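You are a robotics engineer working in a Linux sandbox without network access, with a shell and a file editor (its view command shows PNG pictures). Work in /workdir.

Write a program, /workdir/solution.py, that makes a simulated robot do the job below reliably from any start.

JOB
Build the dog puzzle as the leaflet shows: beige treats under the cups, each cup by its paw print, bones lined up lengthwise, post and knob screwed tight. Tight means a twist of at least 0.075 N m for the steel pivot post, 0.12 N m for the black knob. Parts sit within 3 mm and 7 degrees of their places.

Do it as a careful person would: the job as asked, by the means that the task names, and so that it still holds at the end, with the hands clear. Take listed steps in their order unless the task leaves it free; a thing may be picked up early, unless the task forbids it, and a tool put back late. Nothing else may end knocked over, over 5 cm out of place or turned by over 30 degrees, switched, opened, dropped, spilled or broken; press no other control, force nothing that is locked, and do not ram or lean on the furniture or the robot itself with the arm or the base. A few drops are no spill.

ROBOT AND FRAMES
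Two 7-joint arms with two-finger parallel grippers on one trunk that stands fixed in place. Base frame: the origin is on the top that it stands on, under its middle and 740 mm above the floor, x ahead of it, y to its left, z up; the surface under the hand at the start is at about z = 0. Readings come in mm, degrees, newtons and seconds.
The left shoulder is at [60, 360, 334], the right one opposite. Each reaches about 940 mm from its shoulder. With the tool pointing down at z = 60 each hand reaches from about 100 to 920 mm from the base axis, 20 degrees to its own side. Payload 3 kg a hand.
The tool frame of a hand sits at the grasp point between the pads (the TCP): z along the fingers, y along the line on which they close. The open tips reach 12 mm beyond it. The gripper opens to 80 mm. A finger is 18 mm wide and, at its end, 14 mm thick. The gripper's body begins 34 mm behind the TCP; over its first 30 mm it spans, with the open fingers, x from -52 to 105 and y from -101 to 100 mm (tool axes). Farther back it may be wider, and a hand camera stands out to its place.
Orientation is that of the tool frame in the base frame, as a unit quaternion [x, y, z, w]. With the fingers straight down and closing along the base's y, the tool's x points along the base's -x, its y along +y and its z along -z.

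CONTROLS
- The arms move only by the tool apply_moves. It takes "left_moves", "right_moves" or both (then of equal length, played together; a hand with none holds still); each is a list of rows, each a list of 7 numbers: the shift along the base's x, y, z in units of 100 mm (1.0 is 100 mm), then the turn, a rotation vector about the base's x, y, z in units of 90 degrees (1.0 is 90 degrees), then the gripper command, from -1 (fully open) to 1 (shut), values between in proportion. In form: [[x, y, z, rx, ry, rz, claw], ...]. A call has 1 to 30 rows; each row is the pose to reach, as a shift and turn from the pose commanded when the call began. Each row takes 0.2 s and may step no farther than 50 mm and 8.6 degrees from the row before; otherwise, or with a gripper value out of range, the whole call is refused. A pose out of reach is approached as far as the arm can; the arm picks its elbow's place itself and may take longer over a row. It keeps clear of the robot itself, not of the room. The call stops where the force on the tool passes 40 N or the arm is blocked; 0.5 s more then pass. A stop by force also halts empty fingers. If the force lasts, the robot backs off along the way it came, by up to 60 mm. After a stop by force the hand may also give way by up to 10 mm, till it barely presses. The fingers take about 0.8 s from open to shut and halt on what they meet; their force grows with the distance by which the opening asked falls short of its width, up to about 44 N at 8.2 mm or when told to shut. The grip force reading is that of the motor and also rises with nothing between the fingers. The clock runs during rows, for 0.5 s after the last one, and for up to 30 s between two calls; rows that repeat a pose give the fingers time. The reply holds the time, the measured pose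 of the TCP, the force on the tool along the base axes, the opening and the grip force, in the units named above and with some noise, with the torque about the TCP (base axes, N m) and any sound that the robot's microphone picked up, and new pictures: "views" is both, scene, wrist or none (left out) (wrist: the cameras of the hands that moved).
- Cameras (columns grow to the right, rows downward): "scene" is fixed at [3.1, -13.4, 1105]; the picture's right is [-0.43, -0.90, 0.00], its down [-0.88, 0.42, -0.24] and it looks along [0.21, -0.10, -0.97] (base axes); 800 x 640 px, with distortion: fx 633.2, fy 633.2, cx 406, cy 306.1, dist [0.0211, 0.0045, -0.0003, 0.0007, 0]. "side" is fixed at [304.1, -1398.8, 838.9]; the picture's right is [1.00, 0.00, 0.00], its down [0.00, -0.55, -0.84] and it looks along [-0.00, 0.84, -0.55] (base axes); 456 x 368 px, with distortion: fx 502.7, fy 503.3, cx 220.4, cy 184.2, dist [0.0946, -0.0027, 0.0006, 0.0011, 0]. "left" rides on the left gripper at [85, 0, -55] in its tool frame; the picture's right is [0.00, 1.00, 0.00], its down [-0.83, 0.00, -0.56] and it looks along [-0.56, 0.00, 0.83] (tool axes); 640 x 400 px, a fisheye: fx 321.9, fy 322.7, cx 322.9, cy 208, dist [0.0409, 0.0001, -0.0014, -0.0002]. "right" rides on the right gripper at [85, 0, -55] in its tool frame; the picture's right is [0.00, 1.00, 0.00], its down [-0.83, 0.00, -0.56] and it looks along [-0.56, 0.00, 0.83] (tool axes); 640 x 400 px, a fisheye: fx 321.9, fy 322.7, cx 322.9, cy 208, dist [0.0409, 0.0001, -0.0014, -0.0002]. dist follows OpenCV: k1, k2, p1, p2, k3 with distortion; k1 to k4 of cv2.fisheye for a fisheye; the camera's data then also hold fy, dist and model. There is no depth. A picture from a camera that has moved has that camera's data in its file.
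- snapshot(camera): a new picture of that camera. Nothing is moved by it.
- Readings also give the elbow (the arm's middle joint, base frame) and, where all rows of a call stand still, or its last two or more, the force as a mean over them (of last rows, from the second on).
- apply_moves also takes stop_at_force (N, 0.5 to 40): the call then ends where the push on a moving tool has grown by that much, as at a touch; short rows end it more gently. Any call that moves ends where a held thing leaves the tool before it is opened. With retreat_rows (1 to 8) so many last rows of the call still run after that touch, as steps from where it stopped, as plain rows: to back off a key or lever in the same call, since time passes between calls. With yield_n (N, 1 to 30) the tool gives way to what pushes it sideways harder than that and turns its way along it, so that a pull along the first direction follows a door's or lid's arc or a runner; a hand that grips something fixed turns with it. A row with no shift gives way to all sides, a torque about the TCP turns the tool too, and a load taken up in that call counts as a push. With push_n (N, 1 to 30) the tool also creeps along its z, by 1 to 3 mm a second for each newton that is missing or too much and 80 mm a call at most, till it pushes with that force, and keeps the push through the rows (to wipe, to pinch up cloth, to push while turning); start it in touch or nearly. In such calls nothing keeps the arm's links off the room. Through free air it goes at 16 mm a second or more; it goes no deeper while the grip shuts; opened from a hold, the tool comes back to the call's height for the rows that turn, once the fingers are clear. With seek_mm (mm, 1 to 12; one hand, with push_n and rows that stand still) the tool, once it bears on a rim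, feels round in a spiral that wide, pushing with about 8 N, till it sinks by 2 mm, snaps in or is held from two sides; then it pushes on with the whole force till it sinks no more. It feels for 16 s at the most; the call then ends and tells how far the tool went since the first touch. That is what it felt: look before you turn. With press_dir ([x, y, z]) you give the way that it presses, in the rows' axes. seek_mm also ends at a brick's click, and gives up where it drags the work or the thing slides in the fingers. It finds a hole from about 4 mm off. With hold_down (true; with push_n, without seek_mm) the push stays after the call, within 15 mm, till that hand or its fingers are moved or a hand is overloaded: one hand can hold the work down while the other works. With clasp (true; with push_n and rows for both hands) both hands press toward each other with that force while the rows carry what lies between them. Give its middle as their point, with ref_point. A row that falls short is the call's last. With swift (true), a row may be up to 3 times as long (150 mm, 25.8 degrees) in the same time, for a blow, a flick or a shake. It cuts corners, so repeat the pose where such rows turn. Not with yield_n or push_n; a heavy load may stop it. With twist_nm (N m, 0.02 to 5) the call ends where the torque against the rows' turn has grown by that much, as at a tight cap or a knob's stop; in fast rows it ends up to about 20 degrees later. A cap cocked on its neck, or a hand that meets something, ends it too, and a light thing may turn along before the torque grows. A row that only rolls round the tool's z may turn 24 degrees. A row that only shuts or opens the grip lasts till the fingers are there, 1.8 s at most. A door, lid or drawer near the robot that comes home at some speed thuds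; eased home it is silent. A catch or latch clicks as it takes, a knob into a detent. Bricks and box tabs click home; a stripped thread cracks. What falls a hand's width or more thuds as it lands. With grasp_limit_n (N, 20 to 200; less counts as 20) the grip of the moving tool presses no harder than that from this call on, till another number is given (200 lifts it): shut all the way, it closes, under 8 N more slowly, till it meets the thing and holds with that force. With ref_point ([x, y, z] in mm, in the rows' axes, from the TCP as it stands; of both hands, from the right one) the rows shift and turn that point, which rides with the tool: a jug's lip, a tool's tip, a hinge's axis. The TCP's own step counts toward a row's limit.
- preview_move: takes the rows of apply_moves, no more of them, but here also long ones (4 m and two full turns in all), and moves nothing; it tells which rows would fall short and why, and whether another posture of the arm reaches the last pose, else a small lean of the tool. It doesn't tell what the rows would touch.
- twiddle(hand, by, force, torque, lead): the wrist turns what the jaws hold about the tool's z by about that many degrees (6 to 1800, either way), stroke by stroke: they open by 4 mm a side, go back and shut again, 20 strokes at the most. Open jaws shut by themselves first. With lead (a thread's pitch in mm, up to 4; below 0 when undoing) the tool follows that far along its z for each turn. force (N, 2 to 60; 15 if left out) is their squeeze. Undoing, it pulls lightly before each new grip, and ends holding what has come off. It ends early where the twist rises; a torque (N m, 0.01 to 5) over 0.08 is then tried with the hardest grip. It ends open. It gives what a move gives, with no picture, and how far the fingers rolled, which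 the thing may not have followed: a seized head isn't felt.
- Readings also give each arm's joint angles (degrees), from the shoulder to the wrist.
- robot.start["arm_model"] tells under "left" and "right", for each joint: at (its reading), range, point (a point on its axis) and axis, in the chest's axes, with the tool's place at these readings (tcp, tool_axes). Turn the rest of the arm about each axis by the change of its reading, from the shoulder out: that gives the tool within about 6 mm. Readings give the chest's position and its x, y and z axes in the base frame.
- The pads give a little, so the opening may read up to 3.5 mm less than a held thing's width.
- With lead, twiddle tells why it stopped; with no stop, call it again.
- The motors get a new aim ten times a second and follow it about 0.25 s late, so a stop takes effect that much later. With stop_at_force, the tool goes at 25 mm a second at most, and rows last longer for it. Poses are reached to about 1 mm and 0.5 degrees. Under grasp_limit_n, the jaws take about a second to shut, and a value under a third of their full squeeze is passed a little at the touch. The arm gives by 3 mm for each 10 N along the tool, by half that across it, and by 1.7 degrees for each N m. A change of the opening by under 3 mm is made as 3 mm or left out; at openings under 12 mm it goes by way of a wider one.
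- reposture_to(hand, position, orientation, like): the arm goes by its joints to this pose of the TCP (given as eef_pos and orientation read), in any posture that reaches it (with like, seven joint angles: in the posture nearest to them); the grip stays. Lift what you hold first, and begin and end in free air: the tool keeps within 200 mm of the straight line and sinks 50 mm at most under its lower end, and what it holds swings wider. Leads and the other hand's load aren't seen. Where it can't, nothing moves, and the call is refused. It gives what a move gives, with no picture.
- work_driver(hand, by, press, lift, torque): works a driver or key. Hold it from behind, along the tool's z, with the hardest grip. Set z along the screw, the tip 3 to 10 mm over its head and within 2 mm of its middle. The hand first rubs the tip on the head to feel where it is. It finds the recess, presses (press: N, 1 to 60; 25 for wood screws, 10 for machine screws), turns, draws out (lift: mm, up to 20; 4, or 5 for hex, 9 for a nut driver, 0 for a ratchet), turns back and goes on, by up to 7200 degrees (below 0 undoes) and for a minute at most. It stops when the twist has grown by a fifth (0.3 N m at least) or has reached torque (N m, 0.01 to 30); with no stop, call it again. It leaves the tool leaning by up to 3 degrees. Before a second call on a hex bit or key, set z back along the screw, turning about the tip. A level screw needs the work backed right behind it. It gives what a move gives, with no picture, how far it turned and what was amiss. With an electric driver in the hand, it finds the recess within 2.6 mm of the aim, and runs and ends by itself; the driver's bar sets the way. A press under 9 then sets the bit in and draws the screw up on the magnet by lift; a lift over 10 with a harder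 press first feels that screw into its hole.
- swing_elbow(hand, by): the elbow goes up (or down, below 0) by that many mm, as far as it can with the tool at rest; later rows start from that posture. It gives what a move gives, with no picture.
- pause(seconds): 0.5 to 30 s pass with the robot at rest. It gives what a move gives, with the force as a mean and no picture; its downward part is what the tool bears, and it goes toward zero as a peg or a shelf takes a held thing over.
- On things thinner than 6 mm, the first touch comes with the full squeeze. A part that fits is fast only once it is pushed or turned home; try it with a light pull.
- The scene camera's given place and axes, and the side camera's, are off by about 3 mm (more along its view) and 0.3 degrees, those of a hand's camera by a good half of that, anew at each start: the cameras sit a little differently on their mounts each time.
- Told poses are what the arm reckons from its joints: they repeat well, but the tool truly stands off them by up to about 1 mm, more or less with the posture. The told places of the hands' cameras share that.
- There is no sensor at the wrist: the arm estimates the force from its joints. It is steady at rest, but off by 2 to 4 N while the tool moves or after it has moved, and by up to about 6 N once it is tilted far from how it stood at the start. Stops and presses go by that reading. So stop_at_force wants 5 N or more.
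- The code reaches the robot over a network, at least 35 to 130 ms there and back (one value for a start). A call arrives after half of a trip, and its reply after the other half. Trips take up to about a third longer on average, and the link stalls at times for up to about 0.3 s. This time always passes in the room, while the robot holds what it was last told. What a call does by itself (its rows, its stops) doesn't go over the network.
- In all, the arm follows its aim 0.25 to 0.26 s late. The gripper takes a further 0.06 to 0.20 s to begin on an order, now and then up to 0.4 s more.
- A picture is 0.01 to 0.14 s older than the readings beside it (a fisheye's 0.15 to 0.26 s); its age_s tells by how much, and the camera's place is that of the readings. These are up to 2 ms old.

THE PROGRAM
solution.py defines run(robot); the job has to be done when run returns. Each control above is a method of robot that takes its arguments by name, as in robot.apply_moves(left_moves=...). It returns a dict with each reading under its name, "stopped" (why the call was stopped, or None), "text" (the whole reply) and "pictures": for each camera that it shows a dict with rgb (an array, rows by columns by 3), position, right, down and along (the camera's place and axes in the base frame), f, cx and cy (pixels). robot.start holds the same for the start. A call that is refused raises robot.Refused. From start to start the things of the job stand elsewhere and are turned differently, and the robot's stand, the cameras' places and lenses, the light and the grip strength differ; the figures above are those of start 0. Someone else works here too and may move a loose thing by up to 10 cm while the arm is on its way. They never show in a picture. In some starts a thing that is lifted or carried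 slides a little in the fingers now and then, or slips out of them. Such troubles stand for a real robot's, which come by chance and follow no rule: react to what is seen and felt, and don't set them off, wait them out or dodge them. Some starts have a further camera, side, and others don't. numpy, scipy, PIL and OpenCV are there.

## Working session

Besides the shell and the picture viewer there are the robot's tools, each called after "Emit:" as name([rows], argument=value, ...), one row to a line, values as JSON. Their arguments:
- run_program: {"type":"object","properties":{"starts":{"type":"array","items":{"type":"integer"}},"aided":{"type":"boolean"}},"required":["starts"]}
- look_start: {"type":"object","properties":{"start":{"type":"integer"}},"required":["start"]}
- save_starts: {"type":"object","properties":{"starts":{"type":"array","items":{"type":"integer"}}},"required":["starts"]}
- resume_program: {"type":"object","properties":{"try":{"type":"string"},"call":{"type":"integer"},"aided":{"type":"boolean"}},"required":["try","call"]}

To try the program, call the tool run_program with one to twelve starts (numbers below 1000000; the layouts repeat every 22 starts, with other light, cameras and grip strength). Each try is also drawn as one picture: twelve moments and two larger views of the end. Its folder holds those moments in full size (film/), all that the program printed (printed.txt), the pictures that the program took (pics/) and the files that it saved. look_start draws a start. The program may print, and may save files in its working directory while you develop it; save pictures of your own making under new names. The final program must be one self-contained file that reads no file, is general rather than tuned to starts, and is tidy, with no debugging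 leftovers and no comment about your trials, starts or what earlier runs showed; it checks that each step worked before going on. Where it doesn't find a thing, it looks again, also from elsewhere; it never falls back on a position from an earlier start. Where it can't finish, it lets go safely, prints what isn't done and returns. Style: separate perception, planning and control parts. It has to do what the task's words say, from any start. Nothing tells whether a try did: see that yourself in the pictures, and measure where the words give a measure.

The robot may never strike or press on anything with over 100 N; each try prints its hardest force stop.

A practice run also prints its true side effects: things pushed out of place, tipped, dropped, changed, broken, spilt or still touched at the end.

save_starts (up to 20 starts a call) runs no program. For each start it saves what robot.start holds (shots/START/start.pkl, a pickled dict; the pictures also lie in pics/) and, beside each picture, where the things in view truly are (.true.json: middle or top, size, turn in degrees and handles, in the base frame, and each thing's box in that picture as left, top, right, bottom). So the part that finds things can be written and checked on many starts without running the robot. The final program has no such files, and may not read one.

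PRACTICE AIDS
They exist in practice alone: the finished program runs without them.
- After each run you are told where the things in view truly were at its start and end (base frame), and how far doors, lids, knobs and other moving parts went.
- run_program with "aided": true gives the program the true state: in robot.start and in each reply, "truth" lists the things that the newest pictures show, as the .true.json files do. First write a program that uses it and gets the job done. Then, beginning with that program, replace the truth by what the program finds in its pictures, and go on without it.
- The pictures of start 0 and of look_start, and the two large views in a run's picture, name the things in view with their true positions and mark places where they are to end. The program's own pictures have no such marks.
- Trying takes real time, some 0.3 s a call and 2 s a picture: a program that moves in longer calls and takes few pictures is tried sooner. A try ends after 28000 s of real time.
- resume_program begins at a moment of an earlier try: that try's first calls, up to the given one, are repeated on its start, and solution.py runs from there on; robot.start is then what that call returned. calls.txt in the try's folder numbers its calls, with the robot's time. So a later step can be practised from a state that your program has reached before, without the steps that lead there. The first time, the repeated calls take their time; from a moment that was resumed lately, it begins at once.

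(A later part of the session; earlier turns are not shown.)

View /workdir/runs/088_start1099/film.png

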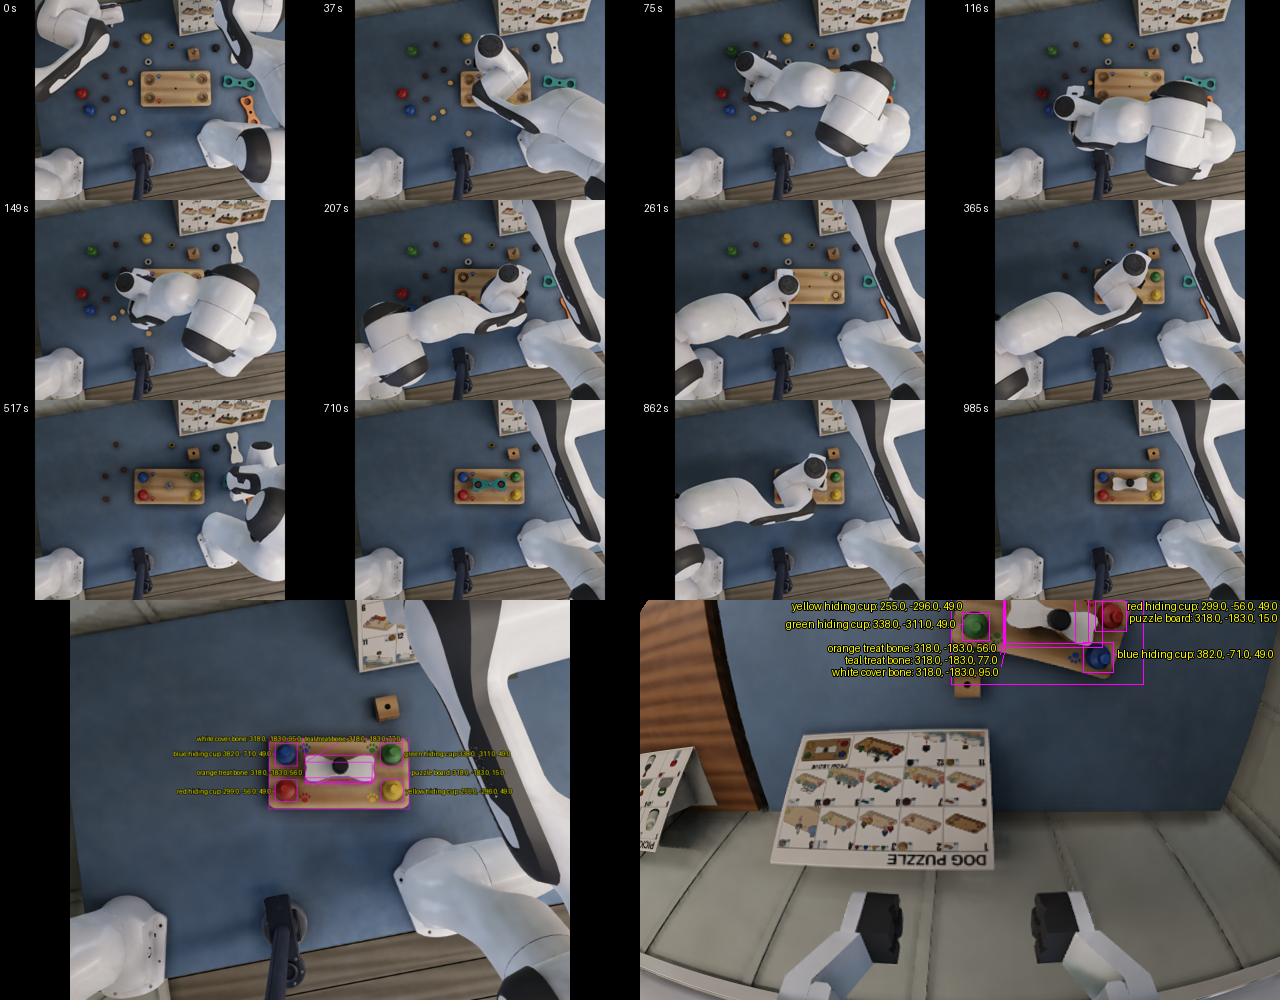

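```bash
cd /workdir && ./mk.sh && sed -n '1,531p' src/b_see.py
```

```text
2295 tmp/core.py
# =============================================================================
# Perception
# =============================================================================

TABLE_CHROMA = np.array([-0.13, -0.22])     # of the blue table in white light
GREY_CHROMA = np.array([0.05, 0.06])        # of the white, grey and black parts
TABLE_AREA = np.array([(-40.0, -800.0), (740.0, 800.0)])
OPPONENT = np.array([[1 / 3, 1 / 3, 1 / 3], [0.707, -0.707, 0], [0.408, 0.408, -0.816]], np.float32).T
NO_MOUNT_ERROR = np.zeros(6)
FAR = 3000.0


def sample(image, pixels):
    """The image's values at these (column, row) places; 0 outside it."""
    flat = np.asarray(pixels, np.float32).reshape(-1, 2)
    rows = -(-len(flat) // 1024)
    grid = np.resize(flat, (max(rows, 1), 1024, 2))
    values = cv2.remap(image, grid, None, cv2.INTER_LINEAR)
    return values.reshape(-1, *image.shape[2:])[:len(flat)].reshape(*np.shape(pixels)[:-1], *image.shape[2:])


def within(values, limits, softness):
    """1 inside the limits, falling softly to 0 outside them."""
    return np.clip(np.minimum(values - limits[0], limits[1] - values) / softness + 0.5, 0, 1)


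def vividness(level):
    """The share of its saturation that a colour with this pixel level keeps in a picture."""
    return np.maximum(1 - (level / 265) ** 2, 0.33)


class Colours:
    """A picture's hue and saturation, its brightness over that of the table near by, and how like the table each pixel is."""

    def __init__(self, logs, cast, clear):
        vivid = vividness(np.exp(logs[..., 0]))
        chroma = (logs[..., 1:] - cast.astype(np.float32)) / vivid[..., None]
        self.hue = np.degrees(np.arctan2(chroma[..., 1], chroma[..., 0])) % 360
        self.saturation, self.off_grey = length(chroma), length(chroma - GREY_CHROMA)
        self.table = within(length(chroma - TABLE_CHROMA) * np.sqrt(vivid), (-1, 0.14), 0.06).astype(np.float32) * clear
        self.light = self.over_table(logs[..., 0] - np.log(vivid) / 2)
        warmth = self.over_table(logs[..., 2])
        self.bleached = within(vivid, (-1, 0.5), 0.15) * within(self.light, (0.05, 9), 0.1) * within(warmth, (0.035, 0.5), 0.03)

    def over_table(self, image):
        small = cv2.resize(np.dstack([self.table * image, self.table]), None, fx=0.25, fy=0.25, interpolation=cv2.INTER_AREA)
        sums = (cv2.GaussianBlur(small, (0, 0), 6) + 0.02 * cv2.GaussianBlur(small, (0, 0), 25)
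                + 1e-4 * small.mean((0, 1)) + 1e-8 * np.float32([image.mean() - 0.3, 1]))
        return image - cv2.resize(sums[..., 0] / sums[..., 1], image.shape[::-1])

    def likeness(self, tint):
        """For each pixel, how well it agrees with a tint, from 0 to 1."""
        like = within(self.saturation if tint.hue else self.off_grey, tint.saturation, 0.08) * within(self.light, tint.light, 0.25)
        like = like * within(self.hue, tint.hue, 8) if tint.hue else like
        return (np.maximum(like, self.bleached) * (1 - self.table) if tint.pale else like).astype(np.float32)


class View:
    """One picture: its lens, its colours, and how far each pixel sees before a known thing is in the way."""

    def __init__(self, picture, mount=NO_MOUNT_ERROR, cast=None):
        self.told = np.eye(4)
        self.told[:3, :3] = Rotation.from_matrix(
            np.array([picture["right"], picture["down"], picture["along"]]).T).as_matrix()
        self.told[:3, 3] = picture["position"]
        self.remount(mount)
        self.focal = np.array([picture["f"], picture.get("fy", picture["f"])])
        self.middle = np.array([picture["cx"], picture["cy"]])
        self.bend = np.asarray(picture.get("dist", np.zeros(5)), float)
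        self.fisheye = picture.get("model") == "fisheye"
        rgb = np.asarray(picture["rgb"], np.float32)
        self.sharp = cv2.GaussianBlur(rgb, (0, 0), 0.7) @ OPPONENT
        self.logs = np.log(cv2.GaussianBlur(rgb, (0, 0), 1.0) + 6) @ OPPONENT
        self.grain = np.median(self.contrast(self.sharp[::4, 2:], self.sharp[::4, :-2]))
        self.clear = np.zeros(rgb.shape[:2], np.float32)
        self.clear[3:-3, 3:-3] = FAR
        self.cast = cast
        self._colours = None

    def remount(self, mount):
        """Correct the camera's told place by a shift and a turn in its own axes."""
        self.mount = np.array(mount, float)
        self.pose = self.told @ frame(mount[:3], mount[3:])
        self.eye = origin(self.pose)

    def project(self, points):
        local = (points - self.eye) @ self.pose[:3, :3]
        radial = length(local[..., :2]) + 1e-9
        if self.fisheye:
            angle = np.arctan2(radial, local[..., 2])
            spread = angle * np.polyval([*self.bend[::-1], 1], angle ** 2)
        else:
            slope = radial / np.maximum(local[..., 2], 1)
            spread = slope * np.polyval([self.bend[1], self.bend[0], 1], np.minimum(slope ** 2, 2))
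        return local[..., :2] * (spread / radial)[..., None] * self.focal + self.middle

    def scale(self, points):
        """Pixels to a millimetre at these points."""
        return self.focal[0] / length(points - self.eye)

    def screen(self, outline, distance):
        mask = cv2.fillConvexPoly(np.zeros(self.clear.shape, np.uint8), cv2.convexHull(np.rint(outline).astype(np.int32)), 1)
        np.minimum(self.clear, distance, out=self.clear, where=mask > 0)

    def cover(self, points):
        """Rule out what lies behind the solid that these points span."""
        ahead = points[(points - self.eye) @ self.pose[:3, 2] > 1]
        if len(ahead) > 2:
            self.screen(self.project(ahead), length(ahead - self.eye).min() - 15)

    def cover_balls(self, middles, radii):
        for middle, radius in zip(middles, radii):
            if (middle - self.eye) @ self.pose[:3, 2] > radius:
                self.screen(circle(1.1 * radius * self.scale(middle) + 2, 16, self.project(middle)),
                            length(middle - self.eye) - radius)

    def without(self, solids):
        """This view with what lies behind these solids ruled out."""
        view = copy.copy(self)
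        view.clear = self.clear.copy()
        for points in solids:
            view.cover(points)
        return view

    def shows(self, points):
        return sample(self.clear, np.rint(self.project(points))) > length(points - self.eye)

    @staticmethod
    def contrast(one, other):
        level = (one[..., 0] + other[..., 0]) / 2
        return length((one - other) * (1, 1.3, 1.3)) / ((level + 20) * vividness(level))

    def find_cast(self):
        """The camera's colour cast, told from the table in the shade, which fills most of a view from high up."""
        spots = lifted(lattice(np.arange(150, 500, 8), np.arange(-400, 400, 8)), 0)
        logs = sample(self.logs, self.project(spots[self.shows(spots)]))
        logs = logs[logs[:, 0] < np.percentile(logs[:, 0], 70)]
        casts = logs[:, 1:] - TABLE_CHROMA * vividness(np.exp(logs[:, :1]))
        return np.median(casts[casts[:, 1] < np.percentile(casts[:, 1], 70)], 0)

    @property
    def colours(self):
        if self._colours is None:
            self._colours = Colours(self.logs, self.cast, self.clear == FAR)
        return self._colours

    def plan(self, image, area, z, cell):
        """The image laid out on a level plane (x down the rows), and where that plane is in sight."""
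        xs, ys = (np.arange(low, high, cell) for low, high in area.T)
        points = lifted(lattice(xs, ys), z).reshape(len(xs), len(ys), 3)
        seen = self.shows(points)
        return sample(image.astype(np.float32), self.project(points)) * seen, seen

    def find_edges(self, lines, reach):
        """Look across each line element for the nearest strong edge: its pixel, normal, offset and strength."""
        pixels = self.project(lines[:, :3])
        normals = unit(self.project(lines[:, :3] + 0.1 * lines[:, 3:]) - pixels)[:, ::-1] * (1, -1)
        span = np.ceil(np.clip(reach * np.median(self.scale(lines[:, :3])), 2, 24))
        steps = np.arange(-span - 1.5, span + 1.6, 0.5)
        strip = sample(self.sharp, pixels[:, None] + steps[:, None] * normals[:, None])
        slope, steps = self.contrast(strip[:, 4:], strip[:, :-4]), steps[2:-2]
        peaks = (slope[:, 1:-1] >= slope[:, :-2]) & (slope[:, 1:-1] >= slope[:, 2:])
        merit = slope[:, 1:-1] * peaks * np.exp(-0.5 * (steps[1:-1] / span) ** 2)
        best = merit.argmax(1) + 1
        before, peak, after = (slope[np.arange(len(lines)), best + k] for k in (-1, 0, 1))
        offsets = steps[best] + np.clip(0.25 * (before - after) / np.minimum(before - 2 * peak + after, -1e-9), -1, 1)
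        return pixels + offsets[:, None] * normals, normals, offsets, merit.max(1) / max(self.grain, 0.012)

    def visible_edges(self, shape, pose):
        """The edges of a shape that this view can show, in the shape's own axes, and their share of all."""
        lines = shape.edges(carry(inverse(pose), self.eye))
        shown = self.shows(carry(pose, lines[:, :3]))
        return lines[shown], shown.mean()


@dataclass
class Fit:
    pose: np.ndarray
    support: float      # the share of the edges in view that the picture bears out
    shown: float        # the share of the edges that is in view


def align(views, shape, guess, slack, reaches=(3, 2, 1, 1), mount_slack=NO_MOUNT_ERROR):
    """Move a shape till its edges lie on those in the pictures.

    The slack says how far off the guess may be, along and about the shape's own
    axes.  With a mount slack, the views' common mounting error is solved for too.
    """
    sigma = np.r_[slack, mount_slack].astype(float)
    loose = np.flatnonzero(sigma)
    state, mounts = np.zeros(12), [view.mount for view in views]

    def settle(values):
        if np.any(mount_slack):
            for view, mount in zip(views, mounts):
                view.remount(mount + values[6:])
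        return guess @ frame(values[:3], values[3:6])

    def misses(values):
        pose = settle(values)
        return np.concatenate([((view.project(carry(pose, points)) - found) * normals).sum(1)
                               for view, points, found, normals in matches])

    for reach in reaches:
        pose, matches, trust = settle(state), [], []
        for view in views:
            lines, _ = view.visible_edges(shape, pose)
            if len(lines) > 5:
                found, normals, _, strength = view.find_edges(placed_lines(pose, lines), reach)
                matches.append((view, lines[:, :3], found, normals))
                trust.append(np.clip((strength - 1.5) / 6, 0, 1))
        if not matches:
            return Fit(guess, 0.0, 0.0)
        for _ in range(4):
            miss = misses(state)
            slopes = np.stack([(misses(state + 0.01 * np.eye(12)[k]) - miss) / 0.01 for k in loose], 1)
            weights = np.concatenate(trust) / (1 + (miss / max(0.6, 0.3 * reach)) ** 2)
            normal = slopes.T @ (slopes * weights[:, None]) + np.diag(sigma[loose] ** -2)
            state[loose] -= np.linalg.solve(normal, slopes.T @ (weights * miss) + state[loose] / sigma[loose] ** 2)
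    return check_fit(views, shape, settle(state))


def check_fit(views, shape, pose):
    """How well the pictures bear out a shape at this pose."""
    agreeing, shares = [np.zeros(0)], []
    for view in views:
        lines, share = view.visible_edges(shape, pose)
        shares.append(share)
        if len(lines) > 5:
            lines = placed_lines(pose, lines)
            _, _, offsets, strength = view.find_edges(lines, 1)
            agreeing.append((strength > 3) & (abs(offsets) < np.maximum(1.0, 0.6 * view.scale(lines[:, :3]))))
    agreeing = np.concatenate(agreeing)
    return Fit(pose, agreeing.sum() / max(len(agreeing), 12), float(np.mean(shares)))


def standing_out(face, halo):
    """How well a patch stands out, from the shares of its face and of the halo round it that are (like it, in sight)."""
    return face[0] / np.maximum(face[1], 0.75) - halo[0] - 0.3 * (1 - halo[1])


def spot(view, like, kind, area, foot, most):
    """Poses in the area at which a patch of the kind's colour has the kind's outline, the best first."""
    shape = kind.shape
    cell = 1.5 if shape.radius < 40 else 3.0
    area = area + np.array([[-1], [1]]) * (shape.radius + 10)
    like, seen = view.plan(like, area, foot + shape.level, cell)
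    stride = int(np.ceil(shape.radius / 12 / cell))
    seeds = np.argwhere(cv2.GaussianBlur(like, (0, 0), 8 / cell)[::stride, ::stride] > 0.15) * stride * cell + area[0]
    layers = np.dstack([like, seen.astype(np.float32)])

    def merits(guesses):
        turn = np.exp(1j * np.radians(guesses[:, 2:]))
        means = []
        for points in (shape.face, shape.halo):
            spots = turn * (points @ (1, 1j)) + ((guesses[:, :2] - area[0]) @ (1, 1j))[:, None]
            means.append(sample(layers, np.stack([spots.imag, spots.real], -1) / cell).mean(1).T)
        return standing_out(*means)

    if not len(seeds):
        return []
    yaws = np.arange(0, shape.period, 10) if shape.period else [0]
    guesses = np.vstack([lifted(seeds, yaw) for yaw in yaws])
    scores = np.concatenate([merits(chunk) for chunk in np.array_split(guesses, 1 + len(guesses) // 2000)])
    nudges = lattice((-1, 0, 1), (-1, 0, 1), (-1, 0, 1) if shape.period else (0,))
    found = []
    while len(found) < most and scores.max() > 0.2:
        best = guesses[scores.argmax()]
        for step in (3, 3, 2, 1, 1):
            nearby = best + step * nudges
            best = nearby[merits(nearby).argmax()]
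        found.append(Part(kind, upright((best[0], best[1], foot), best[2]), merits(best[None])[0]))
        scores[scores.argmax()] = 0
        scores[length(guesses[:, :2] - best[:2]) < 1.5 * shape.radius] = 0
    return found


def match_silhouette(view, like, shape, pose, reach):
    """Slide a convex part over its support till its silhouette covers the like pixels best.  Returns the merit and the pose."""
    rings = view.project(carry(pose, shape.rings))
    middle = carry(pose, shape.height / 2 * UP)
    rim, span = (int(np.clip(size * view.scale(middle), 2, 50)) for size in (5, reach))
    corner = np.floor(rings.min((0, 1))).astype(int) - rim - 2
    size = np.minimum(np.ptp(rings, axis=(0, 1)).astype(int), 400) + 2 * rim + 6
    face = np.zeros(size[::-1], np.uint8)
    for piece in zip(rings, rings[1:]):
        cv2.fillConvexPoly(face, cv2.convexHull(np.rint(8 * (np.vstack(piece) - corner)).astype(np.int32)), 1, shift=3)
    halo = (cv2.distanceTransform(1 - face, cv2.DIST_L2, 3) <= rim + 1) - cv2.dilate(face, np.ones((3, 3)))
    pixels = lattice(*(np.arange(-span, count + span) for count in size[::-1]))[:, ::-1] + corner
    seen = sample(view.clear, pixels) > length(middle - view.eye)
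    layers = [layer.reshape(size[::-1] + 2 * span).astype(np.float32) for layer in (sample(like, pixels) * seen, seen)]
    _, merit, _, best = cv2.minMaxLoc(standing_out(*(
        [cv2.matchTemplate(layer, (mask / mask.sum()).astype(np.float32), cv2.TM_CCORR) for layer in layers] for mask in (face, halo))))
    slopes = view.project(middle + np.eye(3)[:2]) - view.project(middle)
    return merit, shifted(pose, (*np.linalg.solve(slopes.T, np.subtract(best, span)), 0))


def hollow(view, part):
    """Whether the middle of a round part's top is clearly darker than the ring round it."""
    middle, ring = (sample(view.logs, view.project(carry(part.pose, lifted(circle(radius), part.kind.shape.height))))
                    for radius in (2.5, 8.7))
    return ring[:, 0].mean() - middle[:, 0].mean() > 0.3


def refine(view, like, part):
    """A rough sighting, bettered by the part's silhouette and then by its edges, and scored by both."""
    kind, shape = part.kind, part.kind.shape
    slack = (5, 5, 2, 0.3, 0.3, 5) if kind is BOARD else (5, 5, 0, 0, 0, 5 if shape.period else 0)
    guesses = [(part.score, part.pose @ upright((0, 0, 0), turn)) for turn in range(0, 360 if shape.period == 360 else 1, 15)]
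    for reach in (45, 15) if kind is BOARD else (20, 6) if kind.standing else (10,) if shape.radius < 40 else ():
        guesses = sorted((match_silhouette(view, like, shape, pose, reach) for _, pose in guesses), key=lambda guess: -guess[0])
    fits = [(merit, align([view], shape, pose, slack, (12, 8, 5, 3, 1) if kind is BOARD else (3, 2, 1))) for merit, pose in guesses[:8]]
    merit, fit = max(fits, key=lambda pair: pair[0] * pair[1].support)
    return Part(kind, upright((*origin(fit.pose)[:2], part.pose[2, 3]), yaw_of(fit.pose)), merit * fit.support)


def sight(view, kind, area=TABLE_AREA, foot=0.0):
    """The parts of a kind in this view, found by their colour and borne out by their edges."""
    like = view.colours.likeness(kind.tint)
    parts = [refine(view, like, part) for part in spot(view, like, kind, area, foot, kind.count + (4 if kind.shape.radius < 20 else 1))]
    parts = [part for part in parts if part.score > 0.25
             and (kind.shape.period or kind in CUPS or hollow(view, part) == bool(kind.shape.bore))]
    return sorted(parts, key=lambda part: -part.score)


def match_askew(view, like, part):
    """A rough sighting of a flat part, bettered with its height and its tilt left free."""
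    def merits(poses):
        means = []
        for points in (shape.face, shape.halo):
            spots = np.array([[carry(pose, lifted(points, z)) for z in (0, shape.height)] for pose in poses])
            seen = view.shows(spots).all(1)
            means.append(((sample(like, view.project(spots)).min(1) * seen).mean(1), seen.mean(1)))
        return standing_out(*means)

    shape, pose = part.kind.shape, part.pose
    nudges = lattice(*[(0, -1, 1)] * 6)
    for step in (8, 8, 8, 8, 6, 6, 6, 4, 4, 4, 2, 2):
        axes = np.array([(0.5, 0, 0), (0, 0.5, 0), unit(carry(inverse(pose), view.eye))])
        nearby = [pose @ frame(nudge[:3] @ axes, nudge[3:] * (1, 0.6, 0.4)) for nudge in step * nudges[abs(nudges).sum(1) < 3]]
        pose = nearby[merits(nearby).argmax()]
    fit = max((align([view], shape, pose @ frame(turn=(roll, 0, 0)), (4, 4, 5, 6, 4, 4), (5, 3, 2, 1)) for roll in (0, -12, 12)),
              key=lambda fit: fit.support)
    return Part(part.kind, fit.pose, 0.8 * merits([fit.pose])[0] * fit.support)


def sight_askew(view, kind, area):
    """The places where this view shows a flat part that has fallen on to other things."""
    like = view.colours.likeness(kind.tint)
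    parts = [match_askew(view, like, part) for foot in (15, 50) for part in spot(view, like, kind, area, foot, 2)]
    return [part for part in parts if part.score > 0.25 and part.pose[2, 2] > 0.65 and part.pose[2, 3] > 4]


def recognise(view, part):
    """A part that its edges alone show to be still about where it was, in a list, which is empty if they don't."""
    fit = align([view], part.kind.shape, part.pose, (4, 4, 0, 0, 0, 4 if part.kind.shape.period else 0), (4, 2, 1))
    return [Part(part.kind, fit.pose, 0.55 * fit.support)] if fit.support > 0.75 and fit.shown > 0.7 else []


def around(pose, reach):
    return origin(pose)[:2] + np.array([[-reach], [reach]])


def overlap(part, other):
    """Whether two sightings claim the same place."""
    return any(a.kind.shape.depth(carry(inverse(a.pose), origin(b.pose))[None])[0] > -5
               for a, b in ((part, other), (other, part)))


def measure_held(view, kind, tool, hold):
    """Where a part is between the fingers.  It may have slid down since it was taken, or swung about the pads."""
    shape = kind.shape
    slack = (0.6, 0.3, 2.5, 0.3, 1.0, 0.5 if shape.period else 0)
    fit = align([view], shape, tool @ hold, slack)
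    guesses = [tool @ hold @ frame(-slide * UP) for slide in np.arange(5, min(shape.height - kind.tip_height, 27), 5)]
    guesses += [tool @ frame(turn=(0, swing, 0)) @ hold for swing in (-13, -6, 6, 13)]
    others = [align([view], shape, guess, np.multiply(slack, 1.5)) for guess in guesses if fit.support < 0.68]
    return max([fit, *others], key=lambda other: other.support + 0.12 * (other is fit))


def measure_base(view, shape, pose):
    """Where the board, or a bone on it, is now.  It may have been pushed or turned a little."""
    slack = (3, 3, 1, 0.2, 0.2, 1.5)
    fit = align([view], shape, pose, slack, (5, 3, 2, 1, 1))
    guesses = [upright((0, 0, 0), turn) for turn in (-14, -6, 6, 14)] + [frame(shift) for shift in lifted(circle(8, 6), 0)]
    others = [align([view], shape, pose @ guess, slack, (5, 3, 2, 1, 1)) for guess in guesses if fit.support < 0.65]
    return max([fit, *others], key=lambda other: other.support + 0.08 * (other is fit))


def calibrate(views, board):
    """Solve for a hand camera's mounting error from views of the board at several turns of the wrist."""
    slack, mount_slack = (5, 5, 0.3, 0.3, 0.3, 3), (2, 2, 3, 0.3, 0.3, 0.3)
    pose = align(views, BARE_BOARD, board, slack, (8, 5, 3), mount_slack).pose
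    pose = max((pose, pose @ upright((0, 0, 0), 180)), key=lambda pose: check_fit(views, PRINTED_BOARD, pose).support)
    return align(views, PRINTED_BOARD, pose, slack, (2, 1, 1), mount_slack)


def read_paws(views, board):
    """The cups in the order of the wells, as the colours of the paw prints beside the wells tell."""
    gaps = np.zeros((len(PAWS), len(CUPS)))
    for view, (k, paw) in itertools.product(views, enumerate(PAWS)):
        pad = carry(board, lifted(circle(2.5, 8, paw + PAW_PAD), BOARD_TOP))
        if view.shows(pad).all():
            hue = np.median(sample(view.colours.hue, view.project(pad)))
            gaps[k] += [abs(wrapped(hue - np.mean(cup.tint.hue))) for cup in CUPS]
    order = min(itertools.permutations(range(len(CUPS))), key=lambda order: gaps[range(len(PAWS)), order].sum())
    return [CUPS[k] for k in order]


def find_surroundings(views, board):
    """The table's extent, and points on the leaflet, which leans back from where the table is lost from sight."""
    cell, area = 5.0, np.array([(150.0, -1000.0), (900.0, 1000.0)])
    xs, ys = (np.arange(low, high, cell) for low, high in area.T)
    table, seen = np.max([view.plan(view.colours.table, area, 0, cell) for view in views], 0)
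    bare = cv2.morphologyEx((table > 0.5).astype(np.uint8), cv2.MORPH_OPEN, np.ones((4, 4)))
    far_edge = xs[bare.sum(1) * cell > 200].max(initial=700)
    bare[(seen == 0) & (xs > 450)[:, None]] = 1
    corners = (carry(board, lifted(BARE_BOARD.outline, 0))[:, :2] - area[0]) / cell
    cv2.fillConvexPoly(bare, np.rint(corners[:, ::-1]).astype(np.int32), 1)
    bare = cv2.morphologyEx(bare, cv2.MORPH_CLOSE, np.ones((21, 21))) > 0
    across = np.flatnonzero(bare[xs < 450].mean(0) > 0.5)
    bare[xs < 450] = True
    foot = np.array([(xs[np.argmin(bare[:, k])] - cell, ys[k]) for k in across[3:-3:2] if not bare[xs < 680, k].all()])
    lean = np.tan(np.radians(28))
    leaflet = [lifted(foot.reshape(-1, 2) + (z * lean, 0), z) for z in np.arange(0, 275, 15)]
    return np.array([(-FAR, ys[across[0]]), (far_edge, ys[across[-1]])]), np.vstack(leaflet)


class World:
    """What is known of the table: the board, the loose parts, the fitted parts and the things round them."""

    def __init__(self, board, table, leaflet):
        self.board = Part(BOARD, board)
        self.table, self.leaflet = table, leaflet
        self.loose, self.fitted = [], []
        self.strays = set()     # the kinds that have been dropped or lost: they may lie toppled, askew or on the board
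        self.post_in_block = True

    def move(self, part, pose):
        """Note where a part of the puzzle is now.  The board takes the fitted parts along; the others can only turn."""
        if part is self.board:
            change = upright((*origin(pose)[:2], 0), yaw_of(pose)) @ inverse(part.pose)
            for other in (part, *self.fitted):
                other.pose = change @ other.pose
        else:
            part.pose = upright(origin(part.pose), yaw_of(pose))

    def standing_posts(self):
        return [Part(POST, raised(part.pose, POST_IN_BLOCK))
                for part in self.loose if part.kind is BLOCK and self.post_in_block]

    def parts(self):
        return [self.board, *self.fitted, *self.loose, *self.standing_posts()]

    def built(self, kind):
        return next(part for part in (self.board, *self.fitted) if part.kind is kind)

    def wanted(self, kind):
        """How many parts of a kind are still to be fitted."""
        return kind.count - sum(part.kind is kind for part in self.fitted)

    def best(self, kind):
        """The most convincing loose parts of a kind, as many as there can be."""
        if kind is POST:
            return [Part(POST, raised(block.pose, POST_IN_BLOCK)) for block in self.best(BLOCK)]
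        parts = [part for part in self.loose if kind in (part.kind, part.kind.standing)]
        return sorted(parts, key=lambda part: -part.score)[:self.wanted(kind)]

    def forget(self, part):
        self.loose = [other for other in self.loose if other is not part]

    def miss(self, kind):
        self.strays |= {kind} & set(LOOSE_KINDS)

    def take(self, part):
        self.forget(part)
        self.post_in_block &= part.kind is not POST

    def put_back(self, part):
        if part.kind is POST:
            self.post_in_block = True
        else:
            self.loose.append(part)

    @staticmethod
    def doubt(parts):
        """Let new sightings outweigh these."""
        for part in parts:
            part.score /= 2

    def look_for(self, view, expected):
        """The part that a close view shows for an expected one, or None."""
        self.doubt(part for part in self.loose if apart(part.pose, expected.pose) < 1)
        self.observe(view, around(expected.pose, 130))
        self.loose = [part for part in self.loose if part.score > 0.05]
        return min(self.best(expected.kind.standing or expected.kind), key=lambda part: apart(part.pose, expected.pose), default=None)

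    def sightings(self, view, area):
        """All that looks like a loose part in an area, the most convincing first.  On the board, a part is less likely."""
        view = view.without([self.leaflet, *(part.skin for part in self.fitted)])
        strays = [kind for kind in LOOSE_KINDS if kind in self.strays and self.wanted(kind)]
        toppled = [lying for kind in strays for lying in TOPPLED.get(kind, [])]
        parts = [replace(part, score=0.7 * part.score) for kind in (*strays, *toppled) if kind.tint not in (WOOD, BEIGE.tint)
                 for part in sight(view, kind, area, BOARD_TOP) if overlap(part, self.board)]
        parts += [part for kind in strays if kind.shape.period for part in sight_askew(view, kind, area)]
        view = view.without([self.board.skin])
        parts += [part for kind in (*LOOSE_KINDS, *toppled) for part in sight(view, kind, area)]
        return sorted(parts, key=lambda part: -part.score)

    def observe(self, view, area=TABLE_AREA):
        """Bring the loose parts in an area up to date with a view."""
        table, seen, past = view.colours.table, [], view
        for part in self.sightings(view, area):
            behind_leaflet = length(self.leaflet[:, :2] - origin(part.pose)[:2]).min(initial=FAR) < 12
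            if past.shows(part.skin).mean() > 0.3 and not behind_leaflet and not any(overlap(part, other) for other in seen):
                seen.append(part)
                past = past.without([part.skin])
        view = view.without([self.leaflet, self.board.skin, *(part.skin for part in self.fitted)])
        for old in list(self.loose):
            if within(origin(old.pose)[:2], area, 1).all() and not any(overlap(old, new) for new in seen):
                seen += recognise(view, old)
            face = carry(old.pose, lifted(old.kind.shape.face, old.kind.shape.level))
            rivals = [new for new in seen if overlap(old, new)]
            gone = view.shows(face).mean() > 0.7 and sample(table, view.project(face)).mean() > 0.6
            if gone or any(new.score > (0.6 if new.kind is old.kind else 0.9) * old.score for new in rivals):
                self.forget(old)
            else:
                seen = [new for new in seen if new not in rivals]
        self.loose += seen
```

Emit:
run_program(starts=[1099,1100])

```text
start 1099: the program ran to its end; ended at 928 s after 376 calls; force stops 0; side effects: none; picture: runs/089_start1099/film.png
truly, at the start (base frame, mm): puzzle board middle [303.0, -211.0, 15.0], turned -100.0 degrees; beige dog treat middle [121.0, -50.0, 8.0], turned -70.0 degrees; red hiding cup middle [362.0, 225.0, 26.0], turned 112.0 degrees; beige dog treat middle [243.0, 52.0, 8.0], turned -114.0 degrees; blue hiding cup middle [278.0, 200.0, 26.0], turned 109.0 degrees; beige dog treat middle [370.0, -6.0, 8.0], turned -98.0 degrees; yellow hiding cup middle [568.0, -120.0, 26.0], turned -97.0 degrees; beige dog treat middle [222.0, 98.0, 8.0], turned -82.0 degrees; green hiding cup middle [554.0, 146.0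, 26.0], turned -76.0 degrees; orange treat bone middle [132.0, -530.0, 11.0], turned 5.0 degrees; brown dog treat middle [439.0, 15.0, 8.0], turned -114.0 degrees; brown dog treat middle [315.0, 121.0, 8.0], turned 168.0 degrees; teal treat bone middle [276.0, -510.0, 11.0], turned -108.0 degrees; brown dog treat middle [567.0, 30.0, 8.0], turned -27.0 degrees; brown dog treat middle [424.0, 104.0, 8.0], turned 52.0 degrees; white cover bone middle [447.0, -526.0, 8.0], turned -1.0 degrees
truly, at the end (base frame, mm): puzzle board middle [303.0, -211.0, 15.0], turned -100.0 degrees; red hiding cup middle [283.0, -83.0, 49.0], turned 28.0 degrees; beige dog treat middle [365.0, -98.0, 22.0], turned -155.0 degrees; blue hiding cup middle [365.0, -98.0, 49.0], turned 114.0 degrees; beige dog treat middle [283.0, -83.0, 22.0], turned -108.0 degrees; yellow hiding cup middle [242.0, -325.0, 49.0], turned 179.0 degrees; beige dog treat middle [323.0, -338.0, 22.0], turned 14.0 degrees; green hiding cup middle [325.0, -339.0, 49.0], turned -176.0 degrees; orange treat bone middle [303.0, -211.0, 56.0], turned 80.0 degrees; brown dog treat middle [313.0, -162.0, 56.0], turned 176.0 degrees; brown dog treat middle [295.0, -261.0, 57.0], turned 158.0 degrees; teal treat bone middle [303.0, -211.0, 77.0], turned 81.0 degrees; brown dog treat middle [295.0, -261.0, 78.0], turned -35.0 degrees; brown dog treat middle [309.0, -161.0, 77.0], turned -2.0 degrees; white cover bone middle [304.0, -211.0, 95.0], turned 80.0 degrees; grey spacer middle [303.0, -211.0, 38.0], turned 80.0 degrees

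start 1100: the program ran to its end; ended at 950 s after 378 calls; force stops 0; side effects: none; picture: runs/089_start1100/film.png
truly, at the start (base frame, mm): puzzle board middle [318.0, -225.0, 15.0], turned -89.0 degrees; beige dog treat middle [156.0, -66.0, 8.0], turned 114.0 degrees; red hiding cup middle [368.0, 162.0, 26.0], turned 21.0 degrees; beige dog treat middle [112.0, 7.0, 8.0], turned -60.0 degrees; blue hiding cup middle [220.0, 182.0, 26.0], turned -44.0 degrees; beige dog treat middle [353.0, -1.0, 8.0], turned -104.0 degrees; yellow hiding cup middle [507.0, -106.0, 26.0], turned 54.0 degrees; beige dog treat middle [346.0, 66.0, 8.0], turned -170.0 degrees; green hiding cup middle [637.0, 49.0, 26.0], turned -67.0 degrees; orange treat bone middle [112.0, -528.0, 11.0], turned 80.0 degrees; brown dog treat middle [240.0, -15.0, 8.0], turned 23.0 degrees; brown dog treat middle [261.0, 65.0, 8.0], turned -113.0 degrees; teal treat bone middle [301.0, -509.0, 11.0], turned -54.0 degrees; brown dog treat middle [522.0, -11.0, 8.0], turned -147.0 degrees; brown dog treat middle [572.0, -52.0, 8.0], turned -173.0 degrees; white cover bone middle [414.0, -480.0, 8.0], turned -90.0 degrees
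truly, at the end (base frame, mm): puzzle board middle [317.0, -225.0, 15.0], turned -89.0 degrees; beige dog treat middle [271.0, -105.0, 22.0], turned 107.0 degrees; red hiding cup middle [273.0, -103.0, 49.0], turned -20.0 degrees; blue hiding cup middle [356.0, -102.0, 49.0], turned -103.0 degrees; beige dog treat middle [357.0, -102.0, 22.0], turned -117.0 degrees; yellow hiding cup middle [278.0, -348.0, 49.0], turned 55.0 degrees; beige dog treat middle [363.0, -346.0, 22.0], turned -113.0 degrees; green hiding cup middle [363.0, -347.0, 49.0], turned -80.0 degrees; orange treat bone middle [318.0, -225.0, 56.0], turned -89.0 degrees; brown dog treat middle [317.0, -175.0, 56.0], turned -96.0 degrees; brown dog treat middle [317.0, -173.0, 77.0], turned 174.0 degrees; teal treat bone middle [318.0, -224.0, 77.0], turned 91.0 degrees; brown dog treat middle [318.0, -275.0, 57.0], turned -86.0 degrees; brown dog treat middle [319.0, -275.0, 78.0], turned 144.0 degrees; white cover bone middle [318.0, -225.0, 95.0], turned 91.0 degrees; grey spacer middle [318.0, -225.0, 38.0], turned -19.0 degrees
the part slipped out of the fingers
the knob isn't between the fingers
```

```bash
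cd /workdir; sed -n '18,75p' runs/088_start1099/calls.txt | awk '{printf "%s:%s:%s  ", $1,$2,$4}'; echo; ls runs/088_start1099/pics | grep png | head -50 | tr '\n' ' '; cat dev/pics.py; cat dev/harness.py
```

```text
18:37.2:apply_moves  19:40.7:reposture_to  20:41.8:apply_moves  21:56.1:reposture_to  22:57.7:apply_moves  23:58.5:preview_move  24:62.6:apply_moves  25:64.2:apply_moves  26:65.4:apply_moves  27:66.4:apply_moves  28:67.9:reposture_to  29:69.1:apply_moves  30:71.0:apply_moves  31:72.1:apply_moves  32:74.8:reposture_to  33:76.0:apply_moves  34:79.4:apply_moves  35:81.2:apply_moves  36:82.4:apply_moves  37:83.6:apply_moves  38:84.9:apply_moves  39:90.5:reposture_to  40:91.6:apply_moves  41:97.5:reposture_to  42:98.8:apply_moves  43:99.3:preview_move  44:103.4:apply_moves  45:105.0:apply_moves  46:106.2:apply_moves  47:107.2:apply_moves  48:108.6:reposture_to  49:109.8:apply_moves  50:111.6:apply_moves  51:112.7:apply_moves  52:115.0:reposture_to  53:116.1:apply_moves  54:119.5:apply_moves  55:121.3:apply_moves  56:122.5:apply_moves  57:123.6:apply_moves  58:125.0:apply_moves  59:127.4:reposture_to  60:128.6:apply_moves  61:132.9:reposture_to  62:134.3:apply_moves  63:134.7:preview_move  64:138.9:apply_moves  65:140.7:apply_moves  66:141.8:apply_moves  67:142.8:apply_moves  68:144.1:reposture_to  69:145.3:apply_moves  70:145.4:preview_move  71:148.8:apply_moves  72:150.3:apply_moves  73:151.5:apply_moves  74:152.7:apply_moves  75:154.0:apply_moves  
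000_left.png 000_right.png 000_scene.png 000_side.png 002_left.png 002_right.png 003_left.png 003_right.png 010_left.png 013_left.png 015_left.png 021_right.png 023_right.png 026_right.png 029_right.png 031_right.png 038_right.png 040_right.png 043_right.png 049_right.png 052_right.png 055_right.png 057_right.png 063_right.png 066_right.png 068_right.png 075_right.png 077_right.png 080_right.png 082_right.png 088_right.png 095_right.png 097_right.png 100_right.png 106_right.png 112_right.png 118_left.png 120_left.png 126_left.png 133_left.png 135_left.png 137_left.png 143_left.png 150_left.png 152_left.png 154_left.png 160_left.png 167_left.png 172_right.png 174_right.png """python3 dev/pics.py RUN first last [cols] [scale] -> tmp/a.png : the hand pictures of these calls"""
import sys; sys.path.insert(0,'dev')
from replay import *
T=Try(sys.argv[1]); a=sys.argv[2:]
if ',' in a[0]: want=[int(x) for x in a[0].split(',') if x]; a=a[1:]
else: want=range(int(a[0]),int(a[1])+1); a=a[2:]
cols=int(a[0]) if a else 3; sc=float(a[1]) if len(a)>1 else .66
ims=[]
for n,side in [k for k in T.files if k[0] in want and k[0]>0]:
    im=cv2.imread(T.files[n,side]); im=np.clip(im*min(2.5,240/np.percentile(im,99)),0,255).astype(np.uint8)
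    im=cv2.resize(im,None,fx=sc,fy=sc,interpolation=cv2.INTER_AREA); cv2.putText(im,f'{n}{side[0]}',(3,18),0,.6,(255,255,255),2); ims.append(im)
ims+=[ims[0]*0]*(-len(ims)%cols)
cv2.imwrite('tmp/a.png',np.vstack([np.hstack(ims[k:k+cols]) for k in range(0,len(ims),cols)]))


# ---------------- dev harness (not part of the final program) ----------------
import pickle as _pickle, time as _time, traceback as _tb
_LOG = []; _REC = []; _STATE = {'n': 0, 't': 0}
def tilt_of(pose): return np.degrees(np.arccos(np.clip(pose[2, 2], -1, 1)))
def _fmt(v):
    if isinstance(v, (np.ndarray, list, tuple)):
        try: return '[' + ' '.join(f'{float(x):.1f}' for x in np.ravel(v)) + ']'
        except Exception: return str(v)
    if isinstance(v, (float, np.floating)): return f'{v:.2f}'
    return str(v)
def note(*a):
    _LOG.append(f"#{_STATE['n']} t{_STATE['t']:.0f} " + ' '.join(_fmt(v) for v in a))
class _Rec:
    def __init__(s, r): s._r = r; s.start = r.start; s.Refused = r.Refused; _REC.append(('start', None, s._slim(r.start)))
    def _slim(s, rep):
        d = dict(rep); d['pictures'] = {c: {k: v for k, v in p.items() if k != 'rgb'} for c, p in (rep.get('pictures') or {}).items()}
        return d
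    def __getattr__(s, name):
        f = getattr(s._r, name)
        def g(**kw):
            _STATE['n'] += 1
            try: rep = f(**kw)
            except s.Refused as e:
                _REC.append((name, kw, str(e))); note('REFUSED', name, str(e)[:200]); raise
            _STATE['t'] = rep.get('time_s', _STATE['t']); _REC.append((name, kw, s._slim(rep)))
            if name == 'preview_move' and 'every row' not in rep['text']: note('   pv:', rep['text'][:230])
            if name == 'apply_moves' and rep.get('stopped') and 'stop_at_force' not in kw: note('   stopped:', rep['stopped'])
            if 'left the tool' in str(rep.get('stopped')):
                side = kw.get('hand') or ('left' if 'left_moves' in kw else 'right')
                note('SLIP', name, side, rep[side + '_eef_pos'], 'from', [r for _, _, r in _REC[:-1] if isinstance(r, dict) and 'time_s' in r and side + '_eef_pos' in r][-1][side + '_eef_pos'], 'w', rep[side + '_gripper_width'])
            for t in rep.get('truth') or []:
                key = (t['name'], tuple(np.round(np.array(t['centre']) / 10)))
                if t.get('tilt', 0) > 12 and key not in _TILTED and t['centre'][2] < 70: _TILTED.add(key); note('TILTED', t['name'], t['centre'], t['tilt'], t['yaw'])
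            return rep
        return g
_TILTED = set()
_KINDS = [*LOOSE_KINDS, POST, BOARD, *(k for ks in TOPPLED.values() for k in ks)]
_CHECK = []
def _plain(v):
    if isinstance(v, Part): return ('PART', {k: _plain(x) for k, x in vars(v).items()})
    if isinstance(v, Kind): return ('KIND', _KINDS.index(v))
    if isinstance(v, set): return ('SET', [_plain(x) for x in v])
    if isinstance(v, list): return [_plain(x) for x in v]
    return v.copy() if isinstance(v, np.ndarray) else v
def _rich(v):
    if isinstance(v, tuple) and len(v) == 2 and isinstance(v[0], str):
        if v[0] == 'SET': return {_rich(x) for x in v[1]}
        if v[0] == 'KIND' and isinstance(v[1], str): return next(k for k in _KINDS if k.name == v[1])
        return _KINDS[v[1]] if v[0] == 'KIND' else Part(**{k: _rich(x) for k, x in v[1].items()})
    return [_rich(x) for x in v] if isinstance(v, list) else v
def _restore(b, c):
    b.world = World(np.eye(4), np.array([(-FAR, -900), (770, c['world'].get('left_edge', 0))]), None); vars(b.world).update({k: _rich(v) for k, v in c['world'].items()}); b.cups = _rich(c['cups']); b.planner = Planner(b.world, b.arms)
    for a, d in zip(b.arms, c['arms']):
        vars(a).update(d)
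        if length(motion(a.aim, a.pose)[0]) > 20: a.aim = a.pose
_fit = Builder.fit; _STATE['step'] = 0; _STATE['from'] = 0; _STATE['to'] = 99
def _fit_saved(self, seat):
    k = _STATE['step']; _STATE['step'] += 1
    if not _STATE['from'] <= k <= _STATE['to']: return
    _CHECK.append(dict(step=k, call=_STATE['n'], world={a: _plain(v) for a, v in vars(self.world).items()}, cups=_plain(list(self.cups)),
                       arms=[{a: getattr(arm, a) for a in ('aim', 'opening', 'mount', 'cast')} for arm in self.arms], start=_STATE['start']))
    note('STEP', k, seat.kind.name)
    try: return _fit(self, seat)
    except Setback as e:
        if seat.kind.shape not in (TREAT, CUP) or self.load: raise
        note('FAILED', e)
Builder.fit = _fit_saved
def _run(robot):
    _STATE['start'] = _REC[0][2]
    if RESUME:
        c = [c for c in _pickle.load(open(f'/workdir/runs/{RESUME[0]}/check.pkl', 'rb')) if c['step'] == RESUME[1]][0]
        now = robot.start; robot.start = _STATE['start'] = c['start']; _STATE['from'] = RESUME[1]; _STATE['to'] = (RESUME + (99,))[2]
        _REC[0] = ('start', None, dict(c['start'], pictures=_REC[0][2]['pictures'])); _REC.extend([('skipped', None, {})] * c['call']); _STATE['n'] = c['call']
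        def survey(self, attempt):
            self.body.readings = now; _restore(self, c)
            for a in self.arms: note('calib', a.side, a.mount)
        Builder.survey = survey
    _run0(robot)
_run0 = run
def run(robot):
    t0 = _time.time(); c0 = _time.process_time()
    import builtins
    def _print(*a): note('PRINT', *a); builtins.print(*a)
    globals()['print'] = _print
    try: _run(_Rec(robot))
    except Exception:
        note('CRASH', _tb.format_exc()); builtins.print('CRASH', _tb.format_exc()[-400:])
    note('END real', _time.time() - t0, 'cpu', _time.process_time() - c0)
    open('log.txt', 'w').write('\n'.join(_LOG) + '\n'); _pickle.dump(_REC, open('rec.pkl', 'wb')); _pickle.dump(_CHECK, open('check.pkl', 'wb'))
```

```bash
cd /workdir && cat src/e_control.py
```

```text
# =============================================================================
# Control
# =============================================================================


class Setback(Exception):
    """A step didn't work; it may be tried again."""


class Declined(Setback):
    """The robot refused a call; nothing has moved."""


class Dropped(Setback):
    """The part left the fingers."""


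class Displaced(Setback):
    """The puzzle isn't where it was."""


class Unreachable(Setback):
    """No way is found to take a part."""


def slipped(stopped):
    return "left the tool" in (stopped or "")


class Body:
    """The robot as a whole: its last readings, its two arms, and the calls that move them."""

    def __init__(self, robot):
        self.robot, self.readings = robot, robot.start
        self.arms = [Arm(self, side) for side in ("left", "right")]

    def call(self, control, **arguments):
        try:
            self.readings = getattr(self.robot, control)(**arguments)
        except self.robot.Refused as refusal:
            raise Declined(f"{control} was refused: {refusal}") from refusal
        return self.readings

    def play(self, ways, look=False, **guards):
        """Run the arms through these poses, a row to each.  Returns why that was stopped, or None."""
        count = max(map(len, ways.values()))
        ways = {arm: way + way[-1:] * (count - len(way) + 2 * look) for arm, way in ways.items()}
        while True:
            size = min(arm.rows_in_reach(way) for arm, way in ways.items())
            final = size == len(next(iter(ways.values())))
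            moves = {arm.side + "_moves": arm.rows(way[:size]) for arm, way in ways.items()}
            stopped = self.call("apply_moves", **moves, **guards, views="wrist" if look and final else "none")["stopped"]
            short = [arm for arm, way in ways.items() if not arm.arrived(way[size - 1], stopped or "push_n" in guards)]
            if slipped(stopped):
                raise Dropped("the part slipped out of the fingers")
            if short and not stopped and "push_n" not in guards:
                stopped = "the arm fell short"
            if stopped or final:
                return stopped
            ways = {arm: way[size:] for arm, way in ways.items()}

    def view(self, picture, mount=NO_MOUNT_ERROR, cast=None, riding=None):
        """A picture as a view, with the robot itself ruled out."""
        view = View(picture, mount, cast)
        view.cover_balls(*stand_balls([arm.kinematics.shoulder for arm in self.arms]))
        view.cover(POLE_BRACKET)
        for arm in self.arms:
            view.cover(BASE_PLATE + arm.kinematics.shoulder * (1, 1, 0))
            (middles,), radii = arm.kinematics.balls(arm.joints)
            links = Kinematics.UPPER_ARM if arm is riding else slice(None)
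            view.cover_balls(middles[links], radii[links])
            boxes = hand_boxes(arm.width)
            slices = [np.array([(-23, y, -50), (23, y + 34, -36)]) for y in np.arange(-102, 102, 34)]
            boxes = [*boxes[:2], *(boxes[:2] * (1, -1, 1)), *(slices if arm is riding else boxes[2:])]
            for box in boxes:
                view.cover(carry(arm.pose, corners(box)))
        return view


class Arm:
    """One arm with its hand and its camera."""

    def __init__(self, body, side):
        self.body, self.side = body, side
        self.kinematics = Kinematics(body.readings, side)
        self.parked_posture = self.kinematics.solve(PARKED[side][None])[0]
        self.aim = self.pose
        self.opening = FULL_OPENING
        self.mount, self.cast = NO_MOUNT_ERROR, None

    def reading(self, name):
        return self.body.readings[f"{self.side}_{name}"]

    @property
    def pose(self):
        return frame(self.reading("eef_pos"), Rotation.from_quat(self.reading("orientation")).as_rotvec(degrees=True))

    @property
    def joints(self):
        return np.array(self.reading("joint angles"), float)

    @property
    def width(self):
        return self.reading("gripper_width")

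    @property
    def parked(self):
        return length(origin(self.aim) - origin(PARKED[self.side])) < 30

    def rows(self, way):
        claw = 1 - 2 * self.opening / FULL_OPENING
        return [np.r_[shift / 100, turn / 90, claw].tolist() for shift, turn in (motion(self.aim, pose) for pose in way)]

    def rows_in_reach(self, way):
        """How many of these poses fit into one call."""
        turns = [length(motion(self.aim, pose)[1]) for pose in way[:30]]
        return next((k for k, turn in enumerate(turns) if turn > 165), len(turns))

    def arrived(self, aim, interrupted):
        """Keep track of the commanded pose, which the rows count from, and tell whether the tool got there."""
        there = max(map(length, motion(aim, self.pose))) < 4
        self.aim = between(aim, self.pose, 0.4) if there and not interrupted else self.pose
        return there

    def way(self, poses, step=45.0):
        """The rows for a path, which rests for one row at each sharp corner."""
        way, before = [], self.aim
        for pose, after in zip(poses, [*poses[1:], poses[-1]]):
            way += stepped(before, [pose], step, 8.0)
            come, go = origin(pose) - origin(before), origin(after) - origin(pose)
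            if min(length(come), length(go)) > 3 and unit(come) @ unit(go) < 0.5:
                way.append(pose)
            before = pose
        return way

    def go(self, *poses, step=45.0, look=False):
        """Move through free air; with look, return the view from there."""
        stopped = self.body.play({self: self.way(poses, step)}, look)
        if stopped:
            raise Setback(f"the {self.side} arm was stopped: {stopped}")
        return self.last_view() if look else None

    def feel(self, *poses, step=2.5, force=6.0, look=False):
        """Move slowly and stop at a touch.  Returns whether the tool was held up."""
        return bool(self.body.play({self: self.way(poses, step)}, look, stop_at_force=force))

    def seek(self, reach, force):
        """Press down and feel round for a hole.  Returns whether one was found."""
        return bool(self.body.play({self: [self.aim] * 3}, push_n=force, seek_mm=reach, press_dir=[0, 0, -1]))

    def set_fingers(self, opening, **guards):
        """Open or shut the fingers.  A jolt halts them on their way, so they are told once more after one."""
        self.opening = opening
        for _ in range(2):
            if not self.body.play({self: [self.aim] * 2}, **guards):
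                return

    def grasp(self, width, gently):
        """Shut the fingers on a thing of this width.  Gently, they stop a little under that width and press with about 9 N."""
        self.set_fingers(width - 3.5 if gently else 0, grasp_limit_n=20 if gently else 200)

    def holds(self, least, most=FULL_OPENING):
        """Whether the fingers press on something of a width in this range."""
        return least < self.width < most and self.reading("finger_force") > 2

    def last_view(self):
        view = self.body.view(self.body.readings["pictures"][self.side], self.mount, self.cast, self)
        self.cast = view.cast = view.find_cast() if self.cast is None else self.cast
        return view

    def look(self):
        self.body.play({self: [self.aim]}, look=True)
        return self.last_view()

    def leeway_at(self, pose):
        """The room left to the joints if the tool went straight to this pose."""
        return self.kinematics.leeway(self.kinematics.follow(self.joints[None], pose[None]), pose[None])[0]

    def can_reach(self, *poses):
        """Whether the robot's own preview finds the way through these poses in reach."""
        return "fall short" not in self.body.robot.preview_move(**{self.side + "_moves": self.rows(poses)})["text"]

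    def swing(self, route, goal):
        """Move by the joints through these postures; the last one stands for the goal."""
        legs = [leg for start, end in zip([self.joints, *route], route) for leg in gentle_legs(self.kinematics, start, end)]
        for posture, pose in zip(legs, [*self.kinematics.chain(np.array(legs))[0][:-1], goal]):
            try:
                stopped = self.body.call("reposture_to", hand=self.side, position=origin(pose).tolist(), like=posture.tolist(),
                                         orientation=Rotation.from_matrix(pose[:3, :3]).as_quat().tolist())["stopped"]
            except Declined:
                self.steer(posture, pose)
                continue
            if not self.arrived(pose, stopped) or stopped:
                raise (Dropped if slipped(stopped) else Setback)(f"the {self.side} arm was stopped: {stopped}")

    def steer(self, posture, goal):
        """Lead the tool by rows along the track of a move of the joints, if the elbow will then go the same way."""
        track = [*self.kinematics.chain(np.linspace(self.joints, posture, 7)[1:-1])[0], goal]
        joints = self.joints[None]
        for tool in track:
            joints = self.kinematics.follow(joints, tool[None])
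        note("steer", posture - self.joints, joints[0] - posture)
        if abs(joints - posture).max() > 12 or not self.can_reach(*track):
            raise Declined(f"the {self.side} arm can't take that posture")
        self.go(*track, step=25)
        note("steered", self.joints - posture)

    def twiddle(self, by, torque):
        """Screw what is between the fingers downward.  Returns whether it came tight, and how far the fingers turned."""
        reply = self.body.call("twiddle", hand=self.side, by=by, force=20, torque=torque, lead=THREAD_PITCH)
        self.aim, self.opening = self.pose, self.width
        return "rose to the torque" in (reply["stopped"] or "") + reply["text"], reply["fingers rolled"]
```

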